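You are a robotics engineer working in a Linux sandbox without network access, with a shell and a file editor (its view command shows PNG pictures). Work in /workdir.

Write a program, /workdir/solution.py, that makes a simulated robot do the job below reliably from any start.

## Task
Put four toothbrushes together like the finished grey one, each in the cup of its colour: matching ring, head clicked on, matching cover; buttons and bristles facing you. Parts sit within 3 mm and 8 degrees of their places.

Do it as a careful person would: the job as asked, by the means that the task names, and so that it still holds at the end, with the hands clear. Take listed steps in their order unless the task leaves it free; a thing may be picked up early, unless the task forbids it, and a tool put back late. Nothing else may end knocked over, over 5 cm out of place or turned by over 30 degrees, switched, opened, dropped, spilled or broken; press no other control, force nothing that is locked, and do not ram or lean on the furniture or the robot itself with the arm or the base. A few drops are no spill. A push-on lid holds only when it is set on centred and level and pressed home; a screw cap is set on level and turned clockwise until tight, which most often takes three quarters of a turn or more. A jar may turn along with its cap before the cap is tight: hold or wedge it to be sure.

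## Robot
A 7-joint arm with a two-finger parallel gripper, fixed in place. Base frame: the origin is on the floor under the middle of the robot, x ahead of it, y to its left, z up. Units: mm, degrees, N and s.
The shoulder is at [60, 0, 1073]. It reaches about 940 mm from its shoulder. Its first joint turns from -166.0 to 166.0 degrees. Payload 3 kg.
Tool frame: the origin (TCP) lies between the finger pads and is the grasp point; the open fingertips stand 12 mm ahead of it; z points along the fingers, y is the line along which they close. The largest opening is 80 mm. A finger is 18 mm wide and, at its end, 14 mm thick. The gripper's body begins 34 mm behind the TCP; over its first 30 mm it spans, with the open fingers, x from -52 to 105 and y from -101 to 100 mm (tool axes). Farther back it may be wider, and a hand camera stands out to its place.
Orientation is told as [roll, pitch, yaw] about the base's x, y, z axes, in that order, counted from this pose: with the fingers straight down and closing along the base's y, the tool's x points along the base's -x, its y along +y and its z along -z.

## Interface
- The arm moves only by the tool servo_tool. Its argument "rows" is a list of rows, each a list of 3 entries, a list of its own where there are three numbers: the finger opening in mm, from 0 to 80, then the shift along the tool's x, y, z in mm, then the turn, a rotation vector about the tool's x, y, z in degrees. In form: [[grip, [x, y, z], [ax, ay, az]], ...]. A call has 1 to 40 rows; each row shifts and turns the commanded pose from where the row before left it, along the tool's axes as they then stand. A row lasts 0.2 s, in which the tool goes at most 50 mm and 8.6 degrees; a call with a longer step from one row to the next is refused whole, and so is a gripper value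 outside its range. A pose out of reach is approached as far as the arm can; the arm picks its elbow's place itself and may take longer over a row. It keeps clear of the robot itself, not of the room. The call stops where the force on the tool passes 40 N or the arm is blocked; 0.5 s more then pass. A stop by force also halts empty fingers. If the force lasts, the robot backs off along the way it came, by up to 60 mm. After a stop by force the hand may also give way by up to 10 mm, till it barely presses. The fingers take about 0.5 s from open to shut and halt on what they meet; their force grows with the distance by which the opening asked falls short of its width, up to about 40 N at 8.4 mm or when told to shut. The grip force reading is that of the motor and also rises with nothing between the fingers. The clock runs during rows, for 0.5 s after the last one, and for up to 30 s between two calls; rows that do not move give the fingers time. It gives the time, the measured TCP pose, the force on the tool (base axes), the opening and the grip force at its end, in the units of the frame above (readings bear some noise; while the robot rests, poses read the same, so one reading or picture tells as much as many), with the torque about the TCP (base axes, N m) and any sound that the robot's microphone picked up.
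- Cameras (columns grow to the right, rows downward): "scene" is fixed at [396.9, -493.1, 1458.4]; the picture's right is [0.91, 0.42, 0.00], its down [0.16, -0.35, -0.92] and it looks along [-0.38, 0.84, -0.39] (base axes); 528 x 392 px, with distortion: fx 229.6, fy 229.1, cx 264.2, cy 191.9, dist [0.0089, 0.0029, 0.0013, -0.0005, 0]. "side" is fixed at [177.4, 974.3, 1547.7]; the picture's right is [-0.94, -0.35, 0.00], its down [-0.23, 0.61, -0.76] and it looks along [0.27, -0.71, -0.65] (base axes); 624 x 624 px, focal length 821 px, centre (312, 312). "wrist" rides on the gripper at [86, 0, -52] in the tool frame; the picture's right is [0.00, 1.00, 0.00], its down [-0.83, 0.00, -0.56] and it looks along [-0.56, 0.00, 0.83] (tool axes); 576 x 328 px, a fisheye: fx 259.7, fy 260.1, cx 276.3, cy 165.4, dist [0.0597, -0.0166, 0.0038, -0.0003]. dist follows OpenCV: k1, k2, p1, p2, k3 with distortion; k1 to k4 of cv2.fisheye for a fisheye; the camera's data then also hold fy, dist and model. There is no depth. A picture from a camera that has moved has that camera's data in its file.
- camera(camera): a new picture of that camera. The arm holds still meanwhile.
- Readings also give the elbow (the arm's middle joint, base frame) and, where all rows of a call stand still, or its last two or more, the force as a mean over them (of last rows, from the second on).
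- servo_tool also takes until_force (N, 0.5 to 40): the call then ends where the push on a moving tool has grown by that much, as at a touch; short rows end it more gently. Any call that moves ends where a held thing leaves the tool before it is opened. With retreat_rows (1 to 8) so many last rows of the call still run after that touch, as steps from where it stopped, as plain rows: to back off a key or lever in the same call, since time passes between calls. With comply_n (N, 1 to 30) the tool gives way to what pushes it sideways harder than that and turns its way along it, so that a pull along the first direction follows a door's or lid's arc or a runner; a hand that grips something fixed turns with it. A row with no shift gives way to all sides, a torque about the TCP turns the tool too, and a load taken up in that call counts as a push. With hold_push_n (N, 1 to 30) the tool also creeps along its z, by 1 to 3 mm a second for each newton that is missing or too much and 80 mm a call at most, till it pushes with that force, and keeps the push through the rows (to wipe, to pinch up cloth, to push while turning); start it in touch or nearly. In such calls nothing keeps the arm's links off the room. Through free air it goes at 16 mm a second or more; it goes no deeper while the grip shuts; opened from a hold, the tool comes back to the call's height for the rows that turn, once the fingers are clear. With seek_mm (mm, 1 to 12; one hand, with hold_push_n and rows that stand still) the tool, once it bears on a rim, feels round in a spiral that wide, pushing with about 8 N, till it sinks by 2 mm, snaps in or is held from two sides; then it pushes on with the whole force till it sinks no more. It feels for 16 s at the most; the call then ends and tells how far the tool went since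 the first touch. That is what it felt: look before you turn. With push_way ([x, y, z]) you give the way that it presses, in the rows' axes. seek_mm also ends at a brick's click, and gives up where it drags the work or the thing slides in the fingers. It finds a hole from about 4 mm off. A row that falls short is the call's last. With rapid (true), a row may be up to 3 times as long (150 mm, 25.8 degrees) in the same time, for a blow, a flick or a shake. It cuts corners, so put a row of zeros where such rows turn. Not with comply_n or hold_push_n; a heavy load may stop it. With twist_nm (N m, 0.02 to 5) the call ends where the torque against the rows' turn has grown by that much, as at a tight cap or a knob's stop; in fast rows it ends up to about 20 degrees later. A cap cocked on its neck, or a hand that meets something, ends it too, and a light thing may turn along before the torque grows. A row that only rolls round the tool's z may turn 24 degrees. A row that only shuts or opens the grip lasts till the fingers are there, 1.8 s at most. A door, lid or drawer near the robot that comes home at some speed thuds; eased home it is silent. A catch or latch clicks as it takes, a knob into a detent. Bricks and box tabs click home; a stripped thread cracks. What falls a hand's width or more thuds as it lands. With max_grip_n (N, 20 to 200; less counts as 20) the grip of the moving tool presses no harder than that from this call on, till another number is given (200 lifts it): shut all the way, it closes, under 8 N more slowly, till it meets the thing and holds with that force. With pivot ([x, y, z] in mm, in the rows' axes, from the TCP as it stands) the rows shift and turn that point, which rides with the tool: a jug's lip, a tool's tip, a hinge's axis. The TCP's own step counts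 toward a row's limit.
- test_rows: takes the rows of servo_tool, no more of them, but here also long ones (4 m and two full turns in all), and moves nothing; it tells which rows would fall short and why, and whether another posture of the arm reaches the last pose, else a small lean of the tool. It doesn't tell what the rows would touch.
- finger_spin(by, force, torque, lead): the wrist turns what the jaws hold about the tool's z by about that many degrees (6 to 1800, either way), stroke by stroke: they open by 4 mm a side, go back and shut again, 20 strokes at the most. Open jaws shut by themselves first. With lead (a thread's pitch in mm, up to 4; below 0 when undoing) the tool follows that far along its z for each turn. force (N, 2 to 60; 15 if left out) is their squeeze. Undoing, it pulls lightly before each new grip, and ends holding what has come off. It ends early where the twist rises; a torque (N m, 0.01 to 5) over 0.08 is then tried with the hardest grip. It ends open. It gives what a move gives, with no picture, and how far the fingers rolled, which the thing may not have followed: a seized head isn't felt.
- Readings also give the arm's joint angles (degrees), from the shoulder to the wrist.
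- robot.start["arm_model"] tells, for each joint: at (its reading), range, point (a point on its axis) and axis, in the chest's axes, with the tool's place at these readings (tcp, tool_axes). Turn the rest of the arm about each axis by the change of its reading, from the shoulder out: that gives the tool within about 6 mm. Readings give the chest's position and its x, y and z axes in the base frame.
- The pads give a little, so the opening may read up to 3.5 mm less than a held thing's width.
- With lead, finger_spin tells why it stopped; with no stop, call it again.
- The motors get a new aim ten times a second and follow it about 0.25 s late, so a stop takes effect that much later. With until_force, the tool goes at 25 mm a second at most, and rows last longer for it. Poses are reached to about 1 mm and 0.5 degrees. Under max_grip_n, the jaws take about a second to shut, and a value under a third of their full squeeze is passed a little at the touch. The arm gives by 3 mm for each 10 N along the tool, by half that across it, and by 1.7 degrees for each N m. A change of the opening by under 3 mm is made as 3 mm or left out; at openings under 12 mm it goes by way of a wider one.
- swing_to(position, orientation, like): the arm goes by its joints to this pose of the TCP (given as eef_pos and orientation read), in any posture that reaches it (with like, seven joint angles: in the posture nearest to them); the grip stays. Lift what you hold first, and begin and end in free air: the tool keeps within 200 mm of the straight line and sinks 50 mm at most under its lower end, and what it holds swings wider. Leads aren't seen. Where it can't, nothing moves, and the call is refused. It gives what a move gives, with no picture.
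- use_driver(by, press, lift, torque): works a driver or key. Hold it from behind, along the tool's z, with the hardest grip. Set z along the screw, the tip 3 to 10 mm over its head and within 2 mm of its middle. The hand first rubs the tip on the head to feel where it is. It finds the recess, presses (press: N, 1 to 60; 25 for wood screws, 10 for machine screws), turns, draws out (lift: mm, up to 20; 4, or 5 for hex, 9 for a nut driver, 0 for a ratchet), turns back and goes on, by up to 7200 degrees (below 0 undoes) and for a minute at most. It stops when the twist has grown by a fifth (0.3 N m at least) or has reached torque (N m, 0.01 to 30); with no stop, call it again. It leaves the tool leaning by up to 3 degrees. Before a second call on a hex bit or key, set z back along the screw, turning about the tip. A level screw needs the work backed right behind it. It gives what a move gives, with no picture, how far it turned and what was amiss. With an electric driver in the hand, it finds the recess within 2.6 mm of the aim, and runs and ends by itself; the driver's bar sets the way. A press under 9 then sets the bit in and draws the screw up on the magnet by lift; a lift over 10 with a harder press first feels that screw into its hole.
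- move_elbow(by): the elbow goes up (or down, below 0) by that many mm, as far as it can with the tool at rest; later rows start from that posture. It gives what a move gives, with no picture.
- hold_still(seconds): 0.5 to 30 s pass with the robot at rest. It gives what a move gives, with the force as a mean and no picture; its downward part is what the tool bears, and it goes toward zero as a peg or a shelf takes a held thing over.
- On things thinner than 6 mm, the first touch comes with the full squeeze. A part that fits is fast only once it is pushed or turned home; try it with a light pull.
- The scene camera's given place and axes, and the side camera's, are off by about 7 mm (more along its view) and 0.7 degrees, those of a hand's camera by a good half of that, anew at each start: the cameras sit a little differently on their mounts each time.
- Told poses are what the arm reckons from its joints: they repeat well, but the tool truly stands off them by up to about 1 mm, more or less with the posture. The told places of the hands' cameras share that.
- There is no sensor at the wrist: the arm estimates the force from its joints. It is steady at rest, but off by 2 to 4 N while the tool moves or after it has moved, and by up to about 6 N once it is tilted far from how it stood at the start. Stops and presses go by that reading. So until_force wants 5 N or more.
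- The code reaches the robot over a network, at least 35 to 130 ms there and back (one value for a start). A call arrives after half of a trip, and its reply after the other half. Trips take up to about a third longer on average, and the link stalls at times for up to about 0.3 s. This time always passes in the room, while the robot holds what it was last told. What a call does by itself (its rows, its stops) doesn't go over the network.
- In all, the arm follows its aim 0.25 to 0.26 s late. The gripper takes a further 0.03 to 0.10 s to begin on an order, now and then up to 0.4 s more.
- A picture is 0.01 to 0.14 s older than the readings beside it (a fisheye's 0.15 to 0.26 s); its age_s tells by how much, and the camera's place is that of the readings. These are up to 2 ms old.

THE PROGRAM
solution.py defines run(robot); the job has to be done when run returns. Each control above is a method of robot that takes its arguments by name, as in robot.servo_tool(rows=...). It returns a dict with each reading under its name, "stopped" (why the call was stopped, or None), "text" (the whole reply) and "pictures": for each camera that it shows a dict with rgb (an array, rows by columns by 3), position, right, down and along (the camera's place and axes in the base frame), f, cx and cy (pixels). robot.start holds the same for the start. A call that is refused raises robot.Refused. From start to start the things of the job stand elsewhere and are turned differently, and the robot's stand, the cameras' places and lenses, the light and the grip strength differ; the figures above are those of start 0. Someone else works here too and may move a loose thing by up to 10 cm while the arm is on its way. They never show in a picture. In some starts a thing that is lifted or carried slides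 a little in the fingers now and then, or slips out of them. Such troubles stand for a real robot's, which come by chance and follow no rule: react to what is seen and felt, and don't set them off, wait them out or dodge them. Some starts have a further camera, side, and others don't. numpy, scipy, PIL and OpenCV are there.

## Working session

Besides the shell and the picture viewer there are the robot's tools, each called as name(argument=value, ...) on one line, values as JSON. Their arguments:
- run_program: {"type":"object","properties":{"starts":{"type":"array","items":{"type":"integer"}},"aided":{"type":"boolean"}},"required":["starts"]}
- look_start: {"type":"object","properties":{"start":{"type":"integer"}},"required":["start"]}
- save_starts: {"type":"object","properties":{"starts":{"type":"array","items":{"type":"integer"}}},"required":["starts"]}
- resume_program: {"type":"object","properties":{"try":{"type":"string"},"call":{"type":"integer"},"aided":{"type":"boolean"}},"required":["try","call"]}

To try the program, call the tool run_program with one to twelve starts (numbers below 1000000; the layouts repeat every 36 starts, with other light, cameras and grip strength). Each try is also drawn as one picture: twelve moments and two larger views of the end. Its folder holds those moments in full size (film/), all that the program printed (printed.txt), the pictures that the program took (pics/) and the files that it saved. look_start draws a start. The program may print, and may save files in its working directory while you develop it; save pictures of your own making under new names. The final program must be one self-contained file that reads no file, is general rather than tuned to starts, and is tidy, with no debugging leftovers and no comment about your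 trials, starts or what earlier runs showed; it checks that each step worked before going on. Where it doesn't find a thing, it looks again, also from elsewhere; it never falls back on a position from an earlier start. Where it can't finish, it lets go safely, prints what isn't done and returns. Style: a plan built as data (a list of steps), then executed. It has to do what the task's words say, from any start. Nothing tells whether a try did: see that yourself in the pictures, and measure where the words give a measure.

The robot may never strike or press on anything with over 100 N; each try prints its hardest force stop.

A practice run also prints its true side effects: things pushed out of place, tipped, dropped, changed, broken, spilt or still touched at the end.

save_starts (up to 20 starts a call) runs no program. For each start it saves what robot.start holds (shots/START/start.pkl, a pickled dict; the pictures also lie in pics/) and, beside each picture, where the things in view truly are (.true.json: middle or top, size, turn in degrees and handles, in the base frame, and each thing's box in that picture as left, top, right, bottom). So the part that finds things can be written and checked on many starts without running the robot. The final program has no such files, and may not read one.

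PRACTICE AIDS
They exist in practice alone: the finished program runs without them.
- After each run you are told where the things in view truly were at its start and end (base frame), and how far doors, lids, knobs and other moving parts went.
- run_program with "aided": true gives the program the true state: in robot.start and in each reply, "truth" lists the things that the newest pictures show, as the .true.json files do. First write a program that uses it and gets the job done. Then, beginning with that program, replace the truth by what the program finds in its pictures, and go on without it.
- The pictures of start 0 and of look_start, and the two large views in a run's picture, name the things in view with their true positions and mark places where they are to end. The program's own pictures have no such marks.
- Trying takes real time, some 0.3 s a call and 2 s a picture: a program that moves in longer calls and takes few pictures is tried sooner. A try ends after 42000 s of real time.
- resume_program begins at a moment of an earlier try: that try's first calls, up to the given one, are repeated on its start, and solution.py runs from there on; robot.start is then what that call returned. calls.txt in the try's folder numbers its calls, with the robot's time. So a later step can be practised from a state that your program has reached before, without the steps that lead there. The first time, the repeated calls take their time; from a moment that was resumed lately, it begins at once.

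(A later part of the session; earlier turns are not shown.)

run_program(starts=[3022,3023,3024,3025,3026,3027,3028,3029,3030,3031,3032,3033])

```text
start 3022: the program ran to its end; ended at 723 s after 377 calls; force stops 0; side effects: none; picture: runs/045_start3022/film.png
truly, at the start (base frame, mm): toothbrush handle middle [573.0, 541.0, 950.0], turned -45.0 degrees; marker ring middle [587.0, 276.0, 864.0], turned 70.0 degrees; bristle cover middle [395.0, 431.0, 874.0], turned 26.0 degrees; toothbrush handle middle [534.0, 581.0, 950.0], turned -45.0 degrees; marker ring middle [699.0, 471.0, 864.0], turned -118.0 degrees; bristle cover middle [414.0, 486.0, 882.0], turned 102.0 degrees; toothbrush handle middle [494.0, 620.0, 950.0], turned -45.0 degrees; marker ring middle [414.0, 552.0, 872.0], turned 10.0 degrees; bristle cover middle [552.0, 308.0, 874.0], turned -90.0 degrees; toothbrush handle middle [613.0, 501.0, 950.0], turned -45.0 degrees; marker ring middle [356.0, 533.0, 869.0], turned -128.0 degrees; bristle cover middle [467.0, 357.0, 874.0], turned -30.0 degrees; brush head middle [456.0, 582.0, 910.0], turned -45.0 degrees; brush head middle [495.0, 542.0, 910.0], turned -45.0 degrees; brush head middle [535.0, 502.0, 910.0], turned -45.0 degrees; brush head middle [575.0, 463.0, 910.0], turned -45.0 degrees
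truly, at the end (base frame, mm): toothbrush handle middle [633.0, 385.0, 958.0], turned -45.0 degrees; marker ring middle [633.0, 385.0, 1015.0], turned 156.0 degrees; bristle cover middle [631.0, 382.0, 1092.0], turned 135.0 degrees; toothbrush handle middle [668.0, 349.0, 958.0], turned -44.0 degrees; marker ring middle [668.0, 350.0, 1015.0], turned -111.0 degrees; bristle cover middle [665.0, 347.0, 1092.0], turned 135.0 degrees; toothbrush handle middle [703.0, 314.0, 958.0], turned -44.0 degrees; marker ring middle [703.0, 315.0, 1015.0], turned 27.0 degrees; bristle cover middle [701.0, 311.0, 1092.0], turned -45.0 degrees; toothbrush handle middle [739.0, 279.0, 958.0], turned -45.0 degrees; marker ring middle [738.0, 279.0, 1015.0], turned -137.0 degrees; bristle cover middle [736.0, 277.0, 1092.0], turned -45.0 degrees; brush head middle [632.0, 384.0, 1062.0], turned -45.0 degrees; brush head middle [666.0, 348.0, 1062.0], turned -45.0 degrees; brush head middle [702.0, 313.0, 1062.0], turned -45.0 degrees; brush head middle [737.0, 278.0, 1062.0], turned -45.0 degrees

start 3023: the program ran to its end; ended at 727 s after 372 calls; force stops 1, the hardest at 40 N; side effects: none; picture: runs/045_start3023/film.png
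truly, at the start (base frame, mm): toothbrush handle middle [538.0, 576.0, 950.0], turned -45.0 degrees; marker ring middle [441.0, 432.0, 872.0], turned 28.0 degrees; bristle cover middle [683.0, 459.0, 874.0], turned 117.0 degrees; toothbrush handle middle [499.0, 616.0, 950.0], turned -45.0 degrees; marker ring middle [540.0, 366.0, 864.0], turned 141.0 degrees; bristle cover middle [414.0, 500.0, 882.0], turned -39.0 degrees; toothbrush handle middle [459.0, 655.0, 950.0], turned -45.0 degrees; marker ring middle [327.0, 548.0, 872.0], turned -112.0 degrees; bristle cover middle [581.0, 333.0, 874.0], turned -93.0 degrees; toothbrush handle middle [578.0, 537.0, 950.0], turned -45.0 degrees; marker ring middle [564.0, 270.0, 864.0], turned 40.0 degrees; bristle cover middle [385.0, 465.0, 874.0], turned -75.0 degrees; brush head middle [420.0, 617.0, 910.0], turned -45.0 degrees; brush head middle [460.0, 577.0, 910.0], turned -45.0 degrees; brush head middle [500.0, 538.0, 910.0], turned -45.0 degrees; brush head middle [539.0, 498.0, 910.0], turned -45.0 degrees
truly, at the end (base frame, mm): toothbrush handle middle [597.0, 420.0, 958.0], turned -45.0 degrees; marker ring middle [597.0, 421.0, 1015.0], turned 59.0 degrees; bristle cover middle [594.0, 418.0, 1092.0], turned -45.0 degrees; toothbrush handle middle [633.0, 386.0, 958.0], turned -46.0 degrees; marker ring middle [634.0, 386.0, 1015.0], turned 163.0 degrees; bristle cover middle [631.0, 382.0, 1092.0], turned -45.0 degrees; toothbrush handle middle [669.0, 350.0, 958.0], turned -45.0 degrees; marker ring middle [668.0, 350.0, 1015.0], turned -22.0 degrees; bristle cover middle [666.0, 347.0, 1092.0], turned -45.0 degrees; toothbrush handle middle [703.0, 315.0, 958.0], turned -45.0 degrees; marker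 ring middle [703.0, 315.0, 1015.0], turned 69.0 degrees; bristle cover middle [700.0, 312.0, 1092.0], turned -45.0 degrees; brush head middle [596.0, 419.0, 1062.0], turned -45.0 degrees; brush head middle [632.0, 384.0, 1062.0], turned -45.0 degrees; brush head middle [667.0, 348.0, 1062.0], turned -45.0 degrees; brush head middle [701.0, 313.0, 1062.0], turned -45.0 degrees

start 3024: the program ran to its end; ended at 718 s after 370 calls; force stops 0; side effects: none; picture: runs/045_start3024/film.png
truly, at the start (base frame, mm): toothbrush handle middle [467.0, 576.0, 950.0], turned -45.0 degrees; marker ring middle [259.0, 501.0, 864.0], turned 136.0 degrees; bristle cover middle [447.0, 329.0, 874.0], turned -87.0 degrees; toothbrush handle middle [428.0, 616.0, 950.0], turned -45.0 degrees; marker ring middle [338.0, 438.0, 864.0], turned -66.0 degrees; bristle cover middle [572.0, 529.0, 874.0], turned 83.0 degrees; toothbrush handle middle [388.0, 655.0, 950.0], turned -45.0 degrees; marker ring middle [288.0, 530.0, 872.0], turned -20.0 degrees; bristle cover middle [291.0, 465.0, 874.0], turned 68.0 degrees; toothbrush handle middle [507.0, 537.0, 950.0], turned -45.0 degrees; marker ring middle [496.0, 605.0, 864.0], turned -107.0 degrees; bristle cover middle [600.0, 478.0, 874.0], turned 116.0 degrees; brush head middle [350.0, 617.0, 910.0], turned -45.0 degrees; brush head middle [389.0, 577.0, 910.0], turned -45.0 degrees; brush head middle [429.0, 538.0, 910.0], turned -45.0 degrees; brush head middle [468.0, 498.0, 910.0], turned -45.0 degrees
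truly, at the end (base frame, mm): toothbrush handle middle [526.0, 420.0, 958.0], turned -45.0 degrees; marker ring middle [527.0, 420.0, 1015.0], turned -175.0 degrees; bristle cover middle [523.0, 418.0, 1092.0], turned -45.0 degrees; toothbrush handle middle [562.0, 385.0, 958.0], turned -44.0 degrees; marker ring middle [562.0, 385.0, 1015.0], turned -130.0 degrees; bristle cover middle [559.0, 383.0, 1092.0], turned 136.0 degrees; toothbrush handle middle [597.0, 350.0, 958.0], turned -45.0 degrees; marker ring middle [597.0, 350.0, 1015.0], turned -20.0 degrees; bristle cover middle [594.0, 347.0, 1092.0], turned 135.0 degrees; toothbrush handle middle [633.0, 314.0, 958.0], turned -45.0 degrees; marker ring middle [633.0, 315.0, 1015.0], turned 118.0 degrees; bristle cover middle [631.0, 311.0, 1092.0], turned 135.0 degrees; brush head middle [560.0, 383.0, 1062.0], turned -44.0 degrees; brush head middle [595.0, 348.0, 1062.0], turned -45.0 degrees; brush head middle [631.0, 312.0, 1062.0], turned -45.0 degrees; brush head middle [524.0, 419.0, 1062.0], turned -45.0 degrees

start 3025: the program ran to its end; ended at 968 s after 471 calls; force stops 0; side effects: none; picture: runs/045_start3025/film.png
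truly, at the start (base frame, mm): toothbrush handle middle [467.0, 506.0, 950.0], turned -45.0 degrees; marker ring middle [299.0, 413.0, 864.0], turned 89.0 degrees; bristle cover middle [304.0, 475.0, 882.0], turned 122.0 degrees; toothbrush handle middle [428.0, 545.0, 950.0], turned -45.0 degrees; marker ring middle [517.0, 511.0, 864.0], turned -134.0 degrees; bristle cover middle [267.0, 494.0, 882.0], turned 33.0 degrees; toothbrush handle middle [388.0, 585.0, 950.0], turned -45.0 degrees; marker ring middle [621.0, 366.0, 864.0], turned 142.0 degrees; bristle cover middle [511.0, 409.0, 873.0], turned -104.0 degrees; toothbrush handle middle [507.0, 466.0, 950.0], turned -45.0 degrees; marker ring middle [397.0, 429.0, 872.0], turned -40.0 degrees; bristle cover middle [414.0, 301.0, 874.0], turned 92.0 degrees; brush head middle [350.0, 546.0, 910.0], turned -45.0 degrees; brush head middle [389.0, 507.0, 910.0], turned -45.0 degrees; brush head middle [429.0, 467.0, 910.0], turned -45.0 degrees; brush head middle [468.0, 427.0, 910.0], turned -45.0 degrees
truly, at the end (base frame, mm): toothbrush handle middle [527.0, 350.0, 958.0], turned -45.0 degrees; marker ring middle [527.0, 351.0, 1015.0], turned 134.0 degrees; bristle cover middle [525.0, 347.0, 1092.0], turned 135.0 degrees; toothbrush handle middle [562.0, 314.0, 958.0], turned -44.0 degrees; marker ring middle [563.0, 314.0, 1015.0], turned 77.0 degrees; bristle cover middle [559.0, 312.0, 1092.0], turned -45.0 degrees; toothbrush handle middle [598.0, 279.0, 958.0], turned -45.0 degrees; marker ring middle [598.0, 280.0, 1015.0], turned -158.0 degrees; bristle cover middle [595.0, 276.0, 1092.0], turned -45.0 degrees; toothbrush handle middle [632.0, 244.0, 958.0], turned -45.0 degrees; marker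 ring middle [632.0, 244.0, 1015.0], turned -70.0 degrees; bristle cover middle [629.0, 241.0, 1092.0], turned 135.0 degrees; brush head middle [525.0, 349.0, 1062.0], turned -45.0 degrees; brush head middle [560.0, 313.0, 1062.0], turned -45.0 degrees; brush head middle [596.0, 278.0, 1062.0], turned -45.0 degrees; brush head middle [631.0, 242.0, 1062.0], turned -45.0 degrees
Setback in set aside yellow cover - something is in the way of the fingers
Setback in fit on yellow cover - there is no room to grasp it

start 3026: the program ran to its end; ended at 806 s after 414 calls; force stops 0; side effects: none; picture: runs/045_start3026/film.png
truly, at the start (base frame, mm): toothbrush handle middle [503.0, 470.0, 950.0], turned -45.0 degrees; marker ring middle [410.0, 402.0, 872.0], turned 4.0 degrees; bristle cover middle [395.0, 308.0, 870.0], turned -69.0 degrees; toothbrush handle middle [463.0, 510.0, 950.0], turned -45.0 degrees; marker ring middle [468.0, 324.0, 872.0], turned -180.0 degrees; bristle cover middle [344.0, 347.0, 874.0], turned -131.0 degrees; toothbrush handle middle [424.0, 549.0, 950.0], turned -45.0 degrees; marker ring middle [486.0, 243.0, 864.0], turned 57.0 degrees; bristle cover middle [509.0, 211.0, 874.0], turned -62.0 degrees; toothbrush handle middle [542.0, 431.0, 950.0], turned -45.0 degrees; marker ring middle [330.0, 472.0, 872.0], turned -126.0 degrees; bristle cover middle [628.0, 401.0, 874.0], turned 73.0 degrees; brush head middle [385.0, 511.0, 910.0], turned -45.0 degrees; brush head middle [425.0, 471.0, 910.0], turned -45.0 degrees; brush head middle [464.0, 432.0, 910.0], turned -45.0 degrees; brush head middle [504.0, 392.0, 910.0], turned -45.0 degrees
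truly, at the end (base frame, mm): toothbrush handle middle [562.0, 314.0, 958.0], turned -45.0 degrees; marker ring middle [562.0, 315.0, 1015.0], turned 45.0 degrees; bristle cover middle [560.0, 310.0, 1092.0], turned 135.0 degrees; toothbrush handle middle [598.0, 280.0, 958.0], turned -46.0 degrees; marker ring middle [599.0, 280.0, 1015.0], turned 134.0 degrees; bristle cover middle [595.0, 277.0, 1092.0], turned -45.0 degrees; toothbrush handle middle [632.0, 243.0, 958.0], turned -45.0 degrees; marker ring middle [633.0, 243.0, 1015.0], turned 68.0 degrees; bristle cover middle [629.0, 241.0, 1092.0], turned -45.0 degrees; toothbrush handle middle [668.0, 209.0, 958.0], turned -44.0 degrees; marker ring middle [668.0, 209.0, 1015.0], turned -28.0 degrees; bristle cover middle [665.0, 206.0, 1092.0], turned -45.0 degrees; brush head middle [560.0, 312.0, 1062.0], turned -45.0 degrees; brush head middle [596.0, 278.0, 1062.0], turned -45.0 degrees; brush head middle [630.0, 242.0, 1062.0], turned -45.0 degrees; brush head middle [666.0, 207.0, 1062.0], turned -45.0 degrees
Setback in fit on yellow cover - it is not where it was

start 3027: the program ran to its end; ended at 747 s after 402 calls; force stops 1, the hardest at 313 N; side effects: none; picture: runs/045_start3027/film.png
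truly, at the start (base frame, mm): toothbrush handle middle [483.0, 508.0, 950.0], turned -45.0 degrees; marker ring middle [401.0, 421.0, 872.0], turned -150.0 degrees; bristle cover middle [306.0, 385.0, 874.0], turned 72.0 degrees; toothbrush handle middle [444.0, 547.0, 950.0], turned -45.0 degrees; marker ring middle [652.0, 372.0, 864.0], turned 60.0 degrees; bristle cover middle [407.0, 307.0, 874.0], turned -110.0 degrees; toothbrush handle middle [404.0, 587.0, 950.0], turned -45.0 degrees; marker ring middle [526.0, 211.0, 864.0], turned 101.0 degrees; bristle cover middle [349.0, 350.0, 874.0], turned -98.0 degrees; toothbrush handle middle [523.0, 468.0, 950.0], turned -45.0 degrees; marker ring middle [258.0, 500.0, 864.0], turned -176.0 degrees; bristle cover middle [292.0, 454.0, 882.0], turned 160.0 degrees; brush head middle [365.0, 548.0, 910.0], turned -45.0 degrees; brush head middle [405.0, 509.0, 910.0], turned -45.0 degrees; brush head middle [445.0, 469.0, 910.0], turned -45.0 degrees; brush head middle [485.0, 430.0, 910.0], turned -45.0 degrees
truly, at the end (base frame, mm): toothbrush handle middle [526.0, 350.0, 958.0], turned -45.0 degrees; marker ring middle [527.0, 350.0, 1015.0], turned -139.0 degrees; bristle cover middle [524.0, 347.0, 1092.0], turned 135.0 degrees; toothbrush handle middle [562.0, 314.0, 958.0], turned -46.0 degrees; marker ring middle [562.0, 315.0, 1015.0], turned -61.0 degrees; bristle cover middle [559.0, 312.0, 1092.0], turned -45.0 degrees; toothbrush handle middle [598.0, 279.0, 958.0], turned -47.0 degrees; marker ring middle [598.0, 279.0, 1015.0], turned 141.0 degrees; bristle cover middle [595.0, 276.0, 1092.0], turned -41.0 degrees; toothbrush handle middle [633.0, 244.0, 958.0], turned -45.0 degrees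; marker ring middle [634.0, 244.0, 1015.0], turned 140.0 degrees; bristle cover middle [630.0, 241.0, 1092.0], turned 135.0 degrees; brush head middle [525.0, 348.0, 1062.0], turned -45.0 degrees; brush head middle [560.0, 313.0, 1062.0], turned -45.0 degrees; brush head middle [596.0, 277.0, 1062.0], turned -39.0 degrees; brush head middle [632.0, 242.0, 1062.0], turned -44.0 degrees
Setback in fit on teal ring - the fingers closed to 0 mm

start 3028: the program ran to its end; ended at 823 s after 426 calls; force stops 2, the hardest at 48 N; side effects: none; picture: runs/045_start3028/film.png
truly, at the start (base frame, mm): toothbrush handle middle [441.0, 543.0, 950.0], turned -45.0 degrees; marker ring middle [468.0, 245.0, 864.0], turned 11.0 degrees; bristle cover middle [303.0, 398.0, 874.0], turned 153.0 degrees; toothbrush handle middle [401.0, 583.0, 950.0], turned -45.0 degrees; marker ring middle [394.0, 324.0, 864.0], turned -79.0 degrees; bristle cover middle [580.0, 425.0, 874.0], turned 136.0 degrees; toothbrush handle middle [362.0, 622.0, 950.0], turned -45.0 degrees; marker ring middle [320.0, 471.0, 872.0], turned -92.0 degrees; bristle cover middle [440.0, 309.0, 874.0], turned 103.0 degrees; toothbrush handle middle [480.0, 503.0, 950.0], turned -45.0 degrees; marker ring middle [223.0, 491.0, 864.0], turned 161.0 degrees; bristle cover middle [290.0, 629.0, 869.0], turned -155.0 degrees; brush head middle [323.0, 584.0, 910.0], turned -45.0 degrees; brush head middle [363.0, 544.0, 910.0], turned -45.0 degrees; brush head middle [402.0, 504.0, 910.0], turned -45.0 degrees; brush head middle [441.0, 465.0, 910.0], turned -45.0 degrees
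truly, at the end (base frame, mm): toothbrush handle middle [491.0, 385.0, 958.0], turned -45.0 degrees; marker ring middle [491.0, 386.0, 1015.0], turned 34.0 degrees; bristle cover middle [488.0, 382.0, 1092.0], turned 135.0 degrees; toothbrush handle middle [527.0, 350.0, 958.0], turned -45.0 degrees; marker ring middle [526.0, 350.0, 1015.0], turned 27.0 degrees; bristle cover middle [524.0, 347.0, 1092.0], turned -45.0 degrees; toothbrush handle middle [562.0, 315.0, 958.0], turned -45.0 degrees; marker ring middle [562.0, 316.0, 1015.0], turned -63.0 degrees; bristle cover middle [558.0, 313.0, 1092.0], turned 135.0 degrees; toothbrush handle middle [598.0, 280.0, 958.0], turned -45.0 degrees; marker ring middle [597.0, 280.0, 1015.0], turned -168.0 degrees; bristle cover middle [595.0, 277.0, 1092.0], turned 135.0 degrees; brush head middle [489.0, 383.0, 1062.0], turned -45.0 degrees; brush head middle [525.0, 348.0, 1062.0], turned -45.0 degrees; brush head middle [560.0, 313.0, 1062.0], turned -45.0 degrees; brush head middle [596.0, 278.0, 1062.0], turned -45.0 degrees
Setback in fit on yellow cover - it is not where it was

start 3029: the program ran to its end; ended at 889 s after 432 calls; force stops 0; side effects: none; picture: runs/045_start3029/film.png
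truly, at the start (base frame, mm): toothbrush handle middle [552.0, 440.0, 950.0], turned -43.0 degrees; marker ring middle [462.0, 400.0, 872.0], turned 12.0 degrees; bristle cover middle [401.0, 443.0, 882.0], turned 32.0 degrees; toothbrush handle middle [511.0, 478.0, 950.0], turned -43.0 degrees; marker ring middle [397.0, 388.0, 872.0], turned -25.0 degrees; bristle cover middle [358.0, 330.0, 874.0], turned -66.0 degrees; toothbrush handle middle [470.0, 517.0, 950.0], turned -43.0 degrees; marker ring middle [519.0, 239.0, 864.0], turned -75.0 degrees; bristle cover middle [433.0, 351.0, 882.0], turned -33.0 degrees; toothbrush handle middle [593.0, 402.0, 950.0], turned -43.0 degrees; marker ring middle [562.0, 189.0, 864.0], turned 180.0 degrees; bristle cover middle [674.0, 328.0, 874.0], turned 169.0 degrees; brush head middle [433.0, 477.0, 910.0], turned -43.0 degrees; brush head middle [474.0, 439.0, 910.0], turned -43.0 degrees; brush head middle [515.0, 400.0, 910.0], turned -43.0 degrees; brush head middle [556.0, 362.0, 910.0], turned -43.0 degrees
truly, at the end (base frame, mm): toothbrush handle middle [598.0, 280.0, 958.0], turned -45.0 degrees; marker ring middle [598.0, 280.0, 1015.0], turned -123.0 degrees; bristle cover middle [594.0, 277.0, 1092.0], turned 135.0 degrees; toothbrush handle middle [632.0, 244.0, 958.0], turned -45.0 degrees; marker ring middle [632.0, 244.0, 1015.0], turned 5.0 degrees; bristle cover middle [630.0, 241.0, 1092.0], turned -45.0 degrees; toothbrush handle middle [668.0, 208.0, 958.0], turned -45.0 degrees; marker ring middle [667.0, 208.0, 1015.0], turned 28.0 degrees; bristle cover middle [665.0, 205.0, 1092.0], turned -45.0 degrees; toothbrush handle middle [703.0, 173.0, 958.0], turned -45.0 degrees; marker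 ring middle [703.0, 172.0, 1015.0], turned 133.0 degrees; bristle cover middle [701.0, 170.0, 1092.0], turned 135.0 degrees; brush head middle [596.0, 278.0, 1062.0], turned -45.0 degrees; brush head middle [630.0, 243.0, 1062.0], turned -45.0 degrees; brush head middle [666.0, 207.0, 1062.0], turned -45.0 degrees; brush head middle [701.0, 171.0, 1062.0], turned -45.0 degrees
Setback in fit on yellow cover - it is not where it was

start 3030: the program ran to its end; ended at 1047 s after 559 calls; force stops 1, the hardest at 40 N; side effects: none; picture: runs/045_start3030/film.png
truly, at the start (base frame, mm): toothbrush handle middle [609.0, 506.0, 950.0], turned -45.0 degrees; marker ring middle [445.0, 385.0, 864.0], turned -85.0 degrees; bristle cover middle [605.0, 312.0, 874.0], turned 148.0 degrees; toothbrush handle middle [569.0, 545.0, 950.0], turned -45.0 degrees; marker ring middle [716.0, 417.0, 864.0], turned 54.0 degrees; bristle cover middle [461.0, 441.0, 882.0], turned -14.0 degrees; toothbrush handle middle [529.0, 585.0, 950.0], turned -45.0 degrees; marker ring middle [582.0, 273.0, 864.0], turned 66.0 degrees; bristle cover middle [653.0, 221.0, 874.0], turned 138.0 degrees; toothbrush handle middle [648.0, 466.0, 950.0], turned -45.0 degrees; marker ring middle [498.0, 350.0, 864.0], turned -2.0 degrees; bristle cover middle [394.0, 455.0, 874.0], turned -65.0 degrees; brush head middle [491.0, 546.0, 910.0], turned -45.0 degrees; brush head middle [530.0, 507.0, 910.0], turned -45.0 degrees; brush head middle [570.0, 467.0, 910.0], turned -45.0 degrees; brush head middle [610.0, 428.0, 910.0], turned -45.0 degrees
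truly, at the end (base frame, mm): toothbrush handle middle [669.0, 350.0, 958.0], turned -45.0 degrees; marker ring middle [668.0, 351.0, 1015.0], turned -44.0 degrees; bristle cover middle [665.0, 348.0, 1092.0], turned 135.0 degrees; toothbrush handle middle [703.0, 314.0, 958.0], turned -45.0 degrees; marker ring middle [703.0, 314.0, 1015.0], turned -161.0 degrees; bristle cover middle [700.0, 312.0, 1092.0], turned 135.0 degrees; toothbrush handle middle [738.0, 280.0, 958.0], turned -45.0 degrees; marker ring middle [739.0, 280.0, 1015.0], turned 28.0 degrees; bristle cover middle [736.0, 276.0, 1092.0], turned 135.0 degrees; toothbrush handle middle [774.0, 244.0, 958.0], turned -45.0 degrees; marker ring middle [773.0, 244.0, 1015.0], turned 133.0 degrees; bristle cover middle [770.0, 242.0, 1092.0], turned 135.0 degrees; brush head middle [667.0, 349.0, 1062.0], turned -45.0 degrees; brush head middle [701.0, 313.0, 1062.0], turned -45.0 degrees; brush head middle [736.0, 278.0, 1062.0], turned -45.0 degrees; brush head middle [772.0, 243.0, 1062.0], turned -45.0 degrees
Setback in fit on pink ring - the arm fell short (stopped in row 6: the held thing left the tool; the commanded pose is now the measured one)
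Setback in fit on pink ring - there is no room to grasp it
Setback in fit on white head - the arm fell short (stopped in row 9: the held thing left the tool; the commanded pose is now the measured one)

start 3031: the program ran to its end; ended at 674 s after 354 calls; force stops 0; side effects: none; picture: runs/045_start3031/film.png
truly, at the start (base frame, mm): toothbrush handle middle [502.0, 627.0, 950.0], turned -42.0 degrees; marker ring middle [298.0, 539.0, 864.0], turned 84.0 degrees; bristle cover middle [404.0, 436.0, 874.0], turned -38.0 degrees; toothbrush handle middle [460.0, 664.0, 950.0], turned -42.0 degrees; marker ring middle [486.0, 419.0, 864.0], turned 4.0 degrees; bristle cover middle [428.0, 473.0, 882.0], turned 136.0 degrees; toothbrush handle middle [418.0, 702.0, 950.0], turned -42.0 degrees; marker ring middle [455.0, 377.0, 864.0], turned 105.0 degrees; bristle cover middle [370.0, 459.0, 874.0], turned 51.0 degrees; toothbrush handle middle [543.0, 590.0, 950.0], turned -42.0 degrees; marker ring middle [325.0, 507.0, 864.0], turned 115.0 degrees; bristle cover middle [595.0, 545.0, 874.0], turned 12.0 degrees; brush head middle [382.0, 661.0, 910.0], turned -42.0 degrees; brush head middle [424.0, 624.0, 910.0], turned -42.0 degrees; brush head middle [465.0, 586.0, 910.0], turned -42.0 degrees; brush head middle [507.0, 549.0, 910.0], turned -42.0 degrees
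truly, at the end (base frame, mm): toothbrush handle middle [563.0, 456.0, 958.0], turned -44.0 degrees; marker ring middle [563.0, 456.0, 1015.0], turned 129.0 degrees; bristle cover middle [559.0, 454.0, 1092.0], turned -45.0 degrees; toothbrush handle middle [597.0, 421.0, 958.0], turned -45.0 degrees; marker ring middle [597.0, 421.0, 1015.0], turned 91.0 degrees; bristle cover middle [595.0, 418.0, 1092.0], turned 135.0 degrees; toothbrush handle middle [632.0, 386.0, 958.0], turned -46.0 degrees; marker ring middle [632.0, 386.0, 1015.0], turned 136.0 degrees; bristle cover middle [629.0, 383.0, 1092.0], turned -45.0 degrees; toothbrush handle middle [668.0, 350.0, 958.0], turned -45.0 degrees; marker ring middle [668.0, 351.0, 1015.0], turned 102.0 degrees; bristle cover middle [665.0, 347.0, 1092.0], turned 135.0 degrees; brush head middle [561.0, 454.0, 1062.0], turned -45.0 degrees; brush head middle [596.0, 419.0, 1062.0], turned -45.0 degrees; brush head middle [631.0, 384.0, 1062.0], turned -45.0 degrees; brush head middle [666.0, 349.0, 1062.0], turned -45.0 degrees

start 3032: the program ran to its end; ended at 834 s after 403 calls; force stops 0; side effects: none; picture: runs/045_start3032/film.png
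truly, at the start (base frame, mm): toothbrush handle middle [467.0, 576.0, 950.0], turned -45.0 degrees; marker ring middle [259.0, 561.0, 872.0], turned -87.0 degrees; bristle cover middle [337.0, 549.0, 882.0], turned -102.0 degrees; toothbrush handle middle [428.0, 616.0, 950.0], turned -45.0 degrees; marker ring middle [472.0, 312.0, 864.0], turned 103.0 degrees; bristle cover middle [597.0, 505.0, 874.0], turned 21.0 degrees; toothbrush handle middle [388.0, 655.0, 950.0], turned -45.0 degrees; marker ring middle [330.0, 491.0, 872.0], turned 118.0 degrees; bristle cover middle [479.0, 450.0, 869.0], turned -4.0 degrees; toothbrush handle middle [507.0, 537.0, 950.0], turned -45.0 degrees; marker ring middle [453.0, 357.0, 864.0], turned -149.0 degrees; bristle cover middle [303.0, 626.0, 874.0], turned 140.0 degrees; brush head middle [350.0, 617.0, 910.0], turned -45.0 degrees; brush head middle [389.0, 577.0, 910.0], turned -45.0 degrees; brush head middle [429.0, 538.0, 910.0], turned -45.0 degrees; brush head middle [468.0, 498.0, 910.0], turned -45.0 degrees
truly, at the end (base frame, mm): toothbrush handle middle [527.0, 420.0, 958.0], turned -45.0 degrees; marker ring middle [527.0, 421.0, 1015.0], turned -87.0 degrees; bristle cover middle [524.0, 418.0, 1092.0], turned -45.0 degrees; toothbrush handle middle [562.0, 385.0, 958.0], turned -44.0 degrees; marker ring middle [562.0, 384.0, 1015.0], turned 132.0 degrees; bristle cover middle [559.0, 383.0, 1092.0], turned -45.0 degrees; toothbrush handle middle [597.0, 350.0, 958.0], turned -45.0 degrees; marker ring middle [598.0, 349.0, 1015.0], turned 132.0 degrees; bristle cover middle [594.0, 348.0, 1092.0], turned -45.0 degrees; toothbrush handle middle [633.0, 315.0, 958.0], turned -45.0 degrees;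 marker ring middle [633.0, 315.0, 1015.0], turned -134.0 degrees; bristle cover middle [630.0, 312.0, 1092.0], turned 135.0 degrees; brush head middle [525.0, 418.0, 1062.0], turned -45.0 degrees; brush head middle [560.0, 383.0, 1062.0], turned -45.0 degrees; brush head middle [596.0, 348.0, 1062.0], turned -45.0 degrees; brush head middle [631.0, 313.0, 1062.0], turned -45.0 degrees

start 3033: the program ran to its end; ended at 777 s after 405 calls; force stops 0; side effects: none; picture: runs/045_start3033/film.png
truly, at the start (base frame, mm): toothbrush handle middle [432.0, 541.0, 950.0], turned -45.0 degrees; marker ring middle [495.0, 468.0, 864.0], turned 142.0 degrees; bristle cover middle [246.0, 570.0, 874.0], turned -64.0 degrees; toothbrush handle middle [392.0, 581.0, 950.0], turned -45.0 degrees; marker ring middle [403.0, 433.0, 872.0], turned -73.0 degrees; bristle cover middle [465.0, 281.0, 874.0], turned 109.0 degrees; toothbrush handle middle [353.0, 620.0, 950.0], turned -45.0 degrees; marker ring middle [296.0, 399.0, 864.0], turned 3.0 degrees; bristle cover middle [567.0, 412.0, 874.0], turned 116.0 degrees; toothbrush handle middle [472.0, 501.0, 950.0], turned -45.0 degrees; marker ring middle [240.0, 446.0, 864.0], turned 17.0 degrees; bristle cover middle [416.0, 305.0, 874.0], turned 116.0 degrees; brush head middle [314.0, 582.0, 910.0], turned -45.0 degrees; brush head middle [354.0, 542.0, 910.0], turned -45.0 degrees; brush head middle [394.0, 502.0, 910.0], turned -45.0 degrees; brush head middle [433.0, 463.0, 910.0], turned -45.0 degrees
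truly, at the end (base frame, mm): toothbrush handle middle [492.0, 385.0, 958.0], turned -45.0 degrees; marker ring middle [492.0, 385.0, 1015.0], turned 61.0 degrees; bristle cover middle [489.0, 382.0, 1092.0], turned -45.0 degrees; toothbrush handle middle [526.0, 350.0, 958.0], turned -44.0 degrees; marker ring middle [526.0, 350.0, 1015.0], turned 47.0 degrees; bristle cover middle [524.0, 347.0, 1092.0], turned 135.0 degrees; toothbrush handle middle [562.0, 314.0, 958.0], turned -45.0 degrees; marker ring middle [562.0, 315.0, 1015.0], turned 48.0 degrees; bristle cover middle [559.0, 311.0, 1092.0], turned 135.0 degrees; toothbrush handle middle [597.0, 279.0, 958.0], turned -44.0 degrees; marker ring middle [598.0, 279.0, 1015.0], turned 63.0 degrees; bristle cover middle [594.0, 276.0, 1092.0], turned 135.0 degrees; brush head middle [490.0, 383.0, 1062.0], turned -45.0 degrees; brush head middle [525.0, 348.0, 1062.0], turned -45.0 degrees; brush head middle [560.0, 312.0, 1062.0], turned -45.0 degrees; brush head middle [595.0, 277.0, 1062.0], turned -45.0 degrees
Setback in fit on blue cover - it is not where it was
```

```bash
cd /workdir; ls; cmp clean.py solution.py && echo same; ls runs/045_start3027; cat runs/045_start3027/printed.txt; wc -l runs/045_start3027/calls.txt; head -30 runs/045_start3027/calls.txt
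```

```text
__pycache__
bak
build.py
cal0.py
carries.pkl
clean.py
col.py
crop.py
devlib.py
devsolution.py
dv.py
e1.py
e2.py
e3.py
e4.py
e5.py
e6.py
e7.py
e8.py
e9.py
ed.py
ends
exp.py
exp.txt
fallen.pkl
fallen2.pkl
final.py
fing.py
fit0.py
hack_drop.py
layouts.pkl
lg.py
lt.sh
m3.npy
mont.py
o1.txt
o2.txt
orth.py
peek.pkl
peek.py
peek2018.pkl
pics
pv.py
rec.py
resume.pkl
runs
sc3.pkl
sheet.py
shots
sol.py
solution.py
src
start0
summ.py
t1.py
t10.py
t11.py
t12.py
t13.py
t14.py
t15.py
t16.py
t17.py
t18.py
t19.py
t2.py
t20.py
t21.py
t22.py
t23.py
t24.py
t25.py
t26.py
t27.py
t3.py
t30.py
t31.py
t32.py
t33.py
t34.py
t35.py
t4.py
t40.py
t41.py
t42.py
t43.py
t44.py
t45.py
t46.py
t47.py
t48.py
t49.py
t5.py
t50.py
t51.py
t52.py
t53.py
t54.py
t55.py
t56.py
t57.py
t58.py
t59.py
t6.py
t60.py
t61.py
t62.py
t63.py
t64.py
t65.py
t66.py
t66.txt
t67.py
t68.py
t69.py
t7.py
t70.py
t71.py
t72.py
t73.py
t74.py
t75.py
t76.py
t77.py
t78.py
t79.py
t8.py
t80.py
t81.py
t82.py
t83.py
t9.py
tl.py
v
vis0.py
same
calls.txt
film
film.png
pics
printed.txt
solution.py
Setback in fit on teal ring - the fingers closed to 0 mm
402 runs/045_start3027/calls.txt
1 1.6 s servo_tool
2 2.9 s servo_tool
3 2.9 s camera
4 6.5 s servo_tool
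5 6.5 s camera
6 9.0 s servo_tool
7 9.0 s camera
8 10.9 s servo_tool
9 11.0 s camera
10 12.9 s servo_tool
11 13.0 s camera
12 17.9 s servo_tool
13 18.0 s camera
14 19.9 s servo_tool
15 20.0 s camera
16 21.9 s servo_tool
17 21.9 s camera
18 23.9 s servo_tool
19 23.9 s camera
20 26.1 s servo_tool
21 26.1 s camera
22 28.1 s servo_tool
23 28.1 s camera
24 31.1 s servo_tool
25 31.1 s camera
26 33.0 s servo_tool
27 33.1 s camera
28 35.4 s servo_tool
29 35.5 s camera
30 37.6 s servo_tool
```

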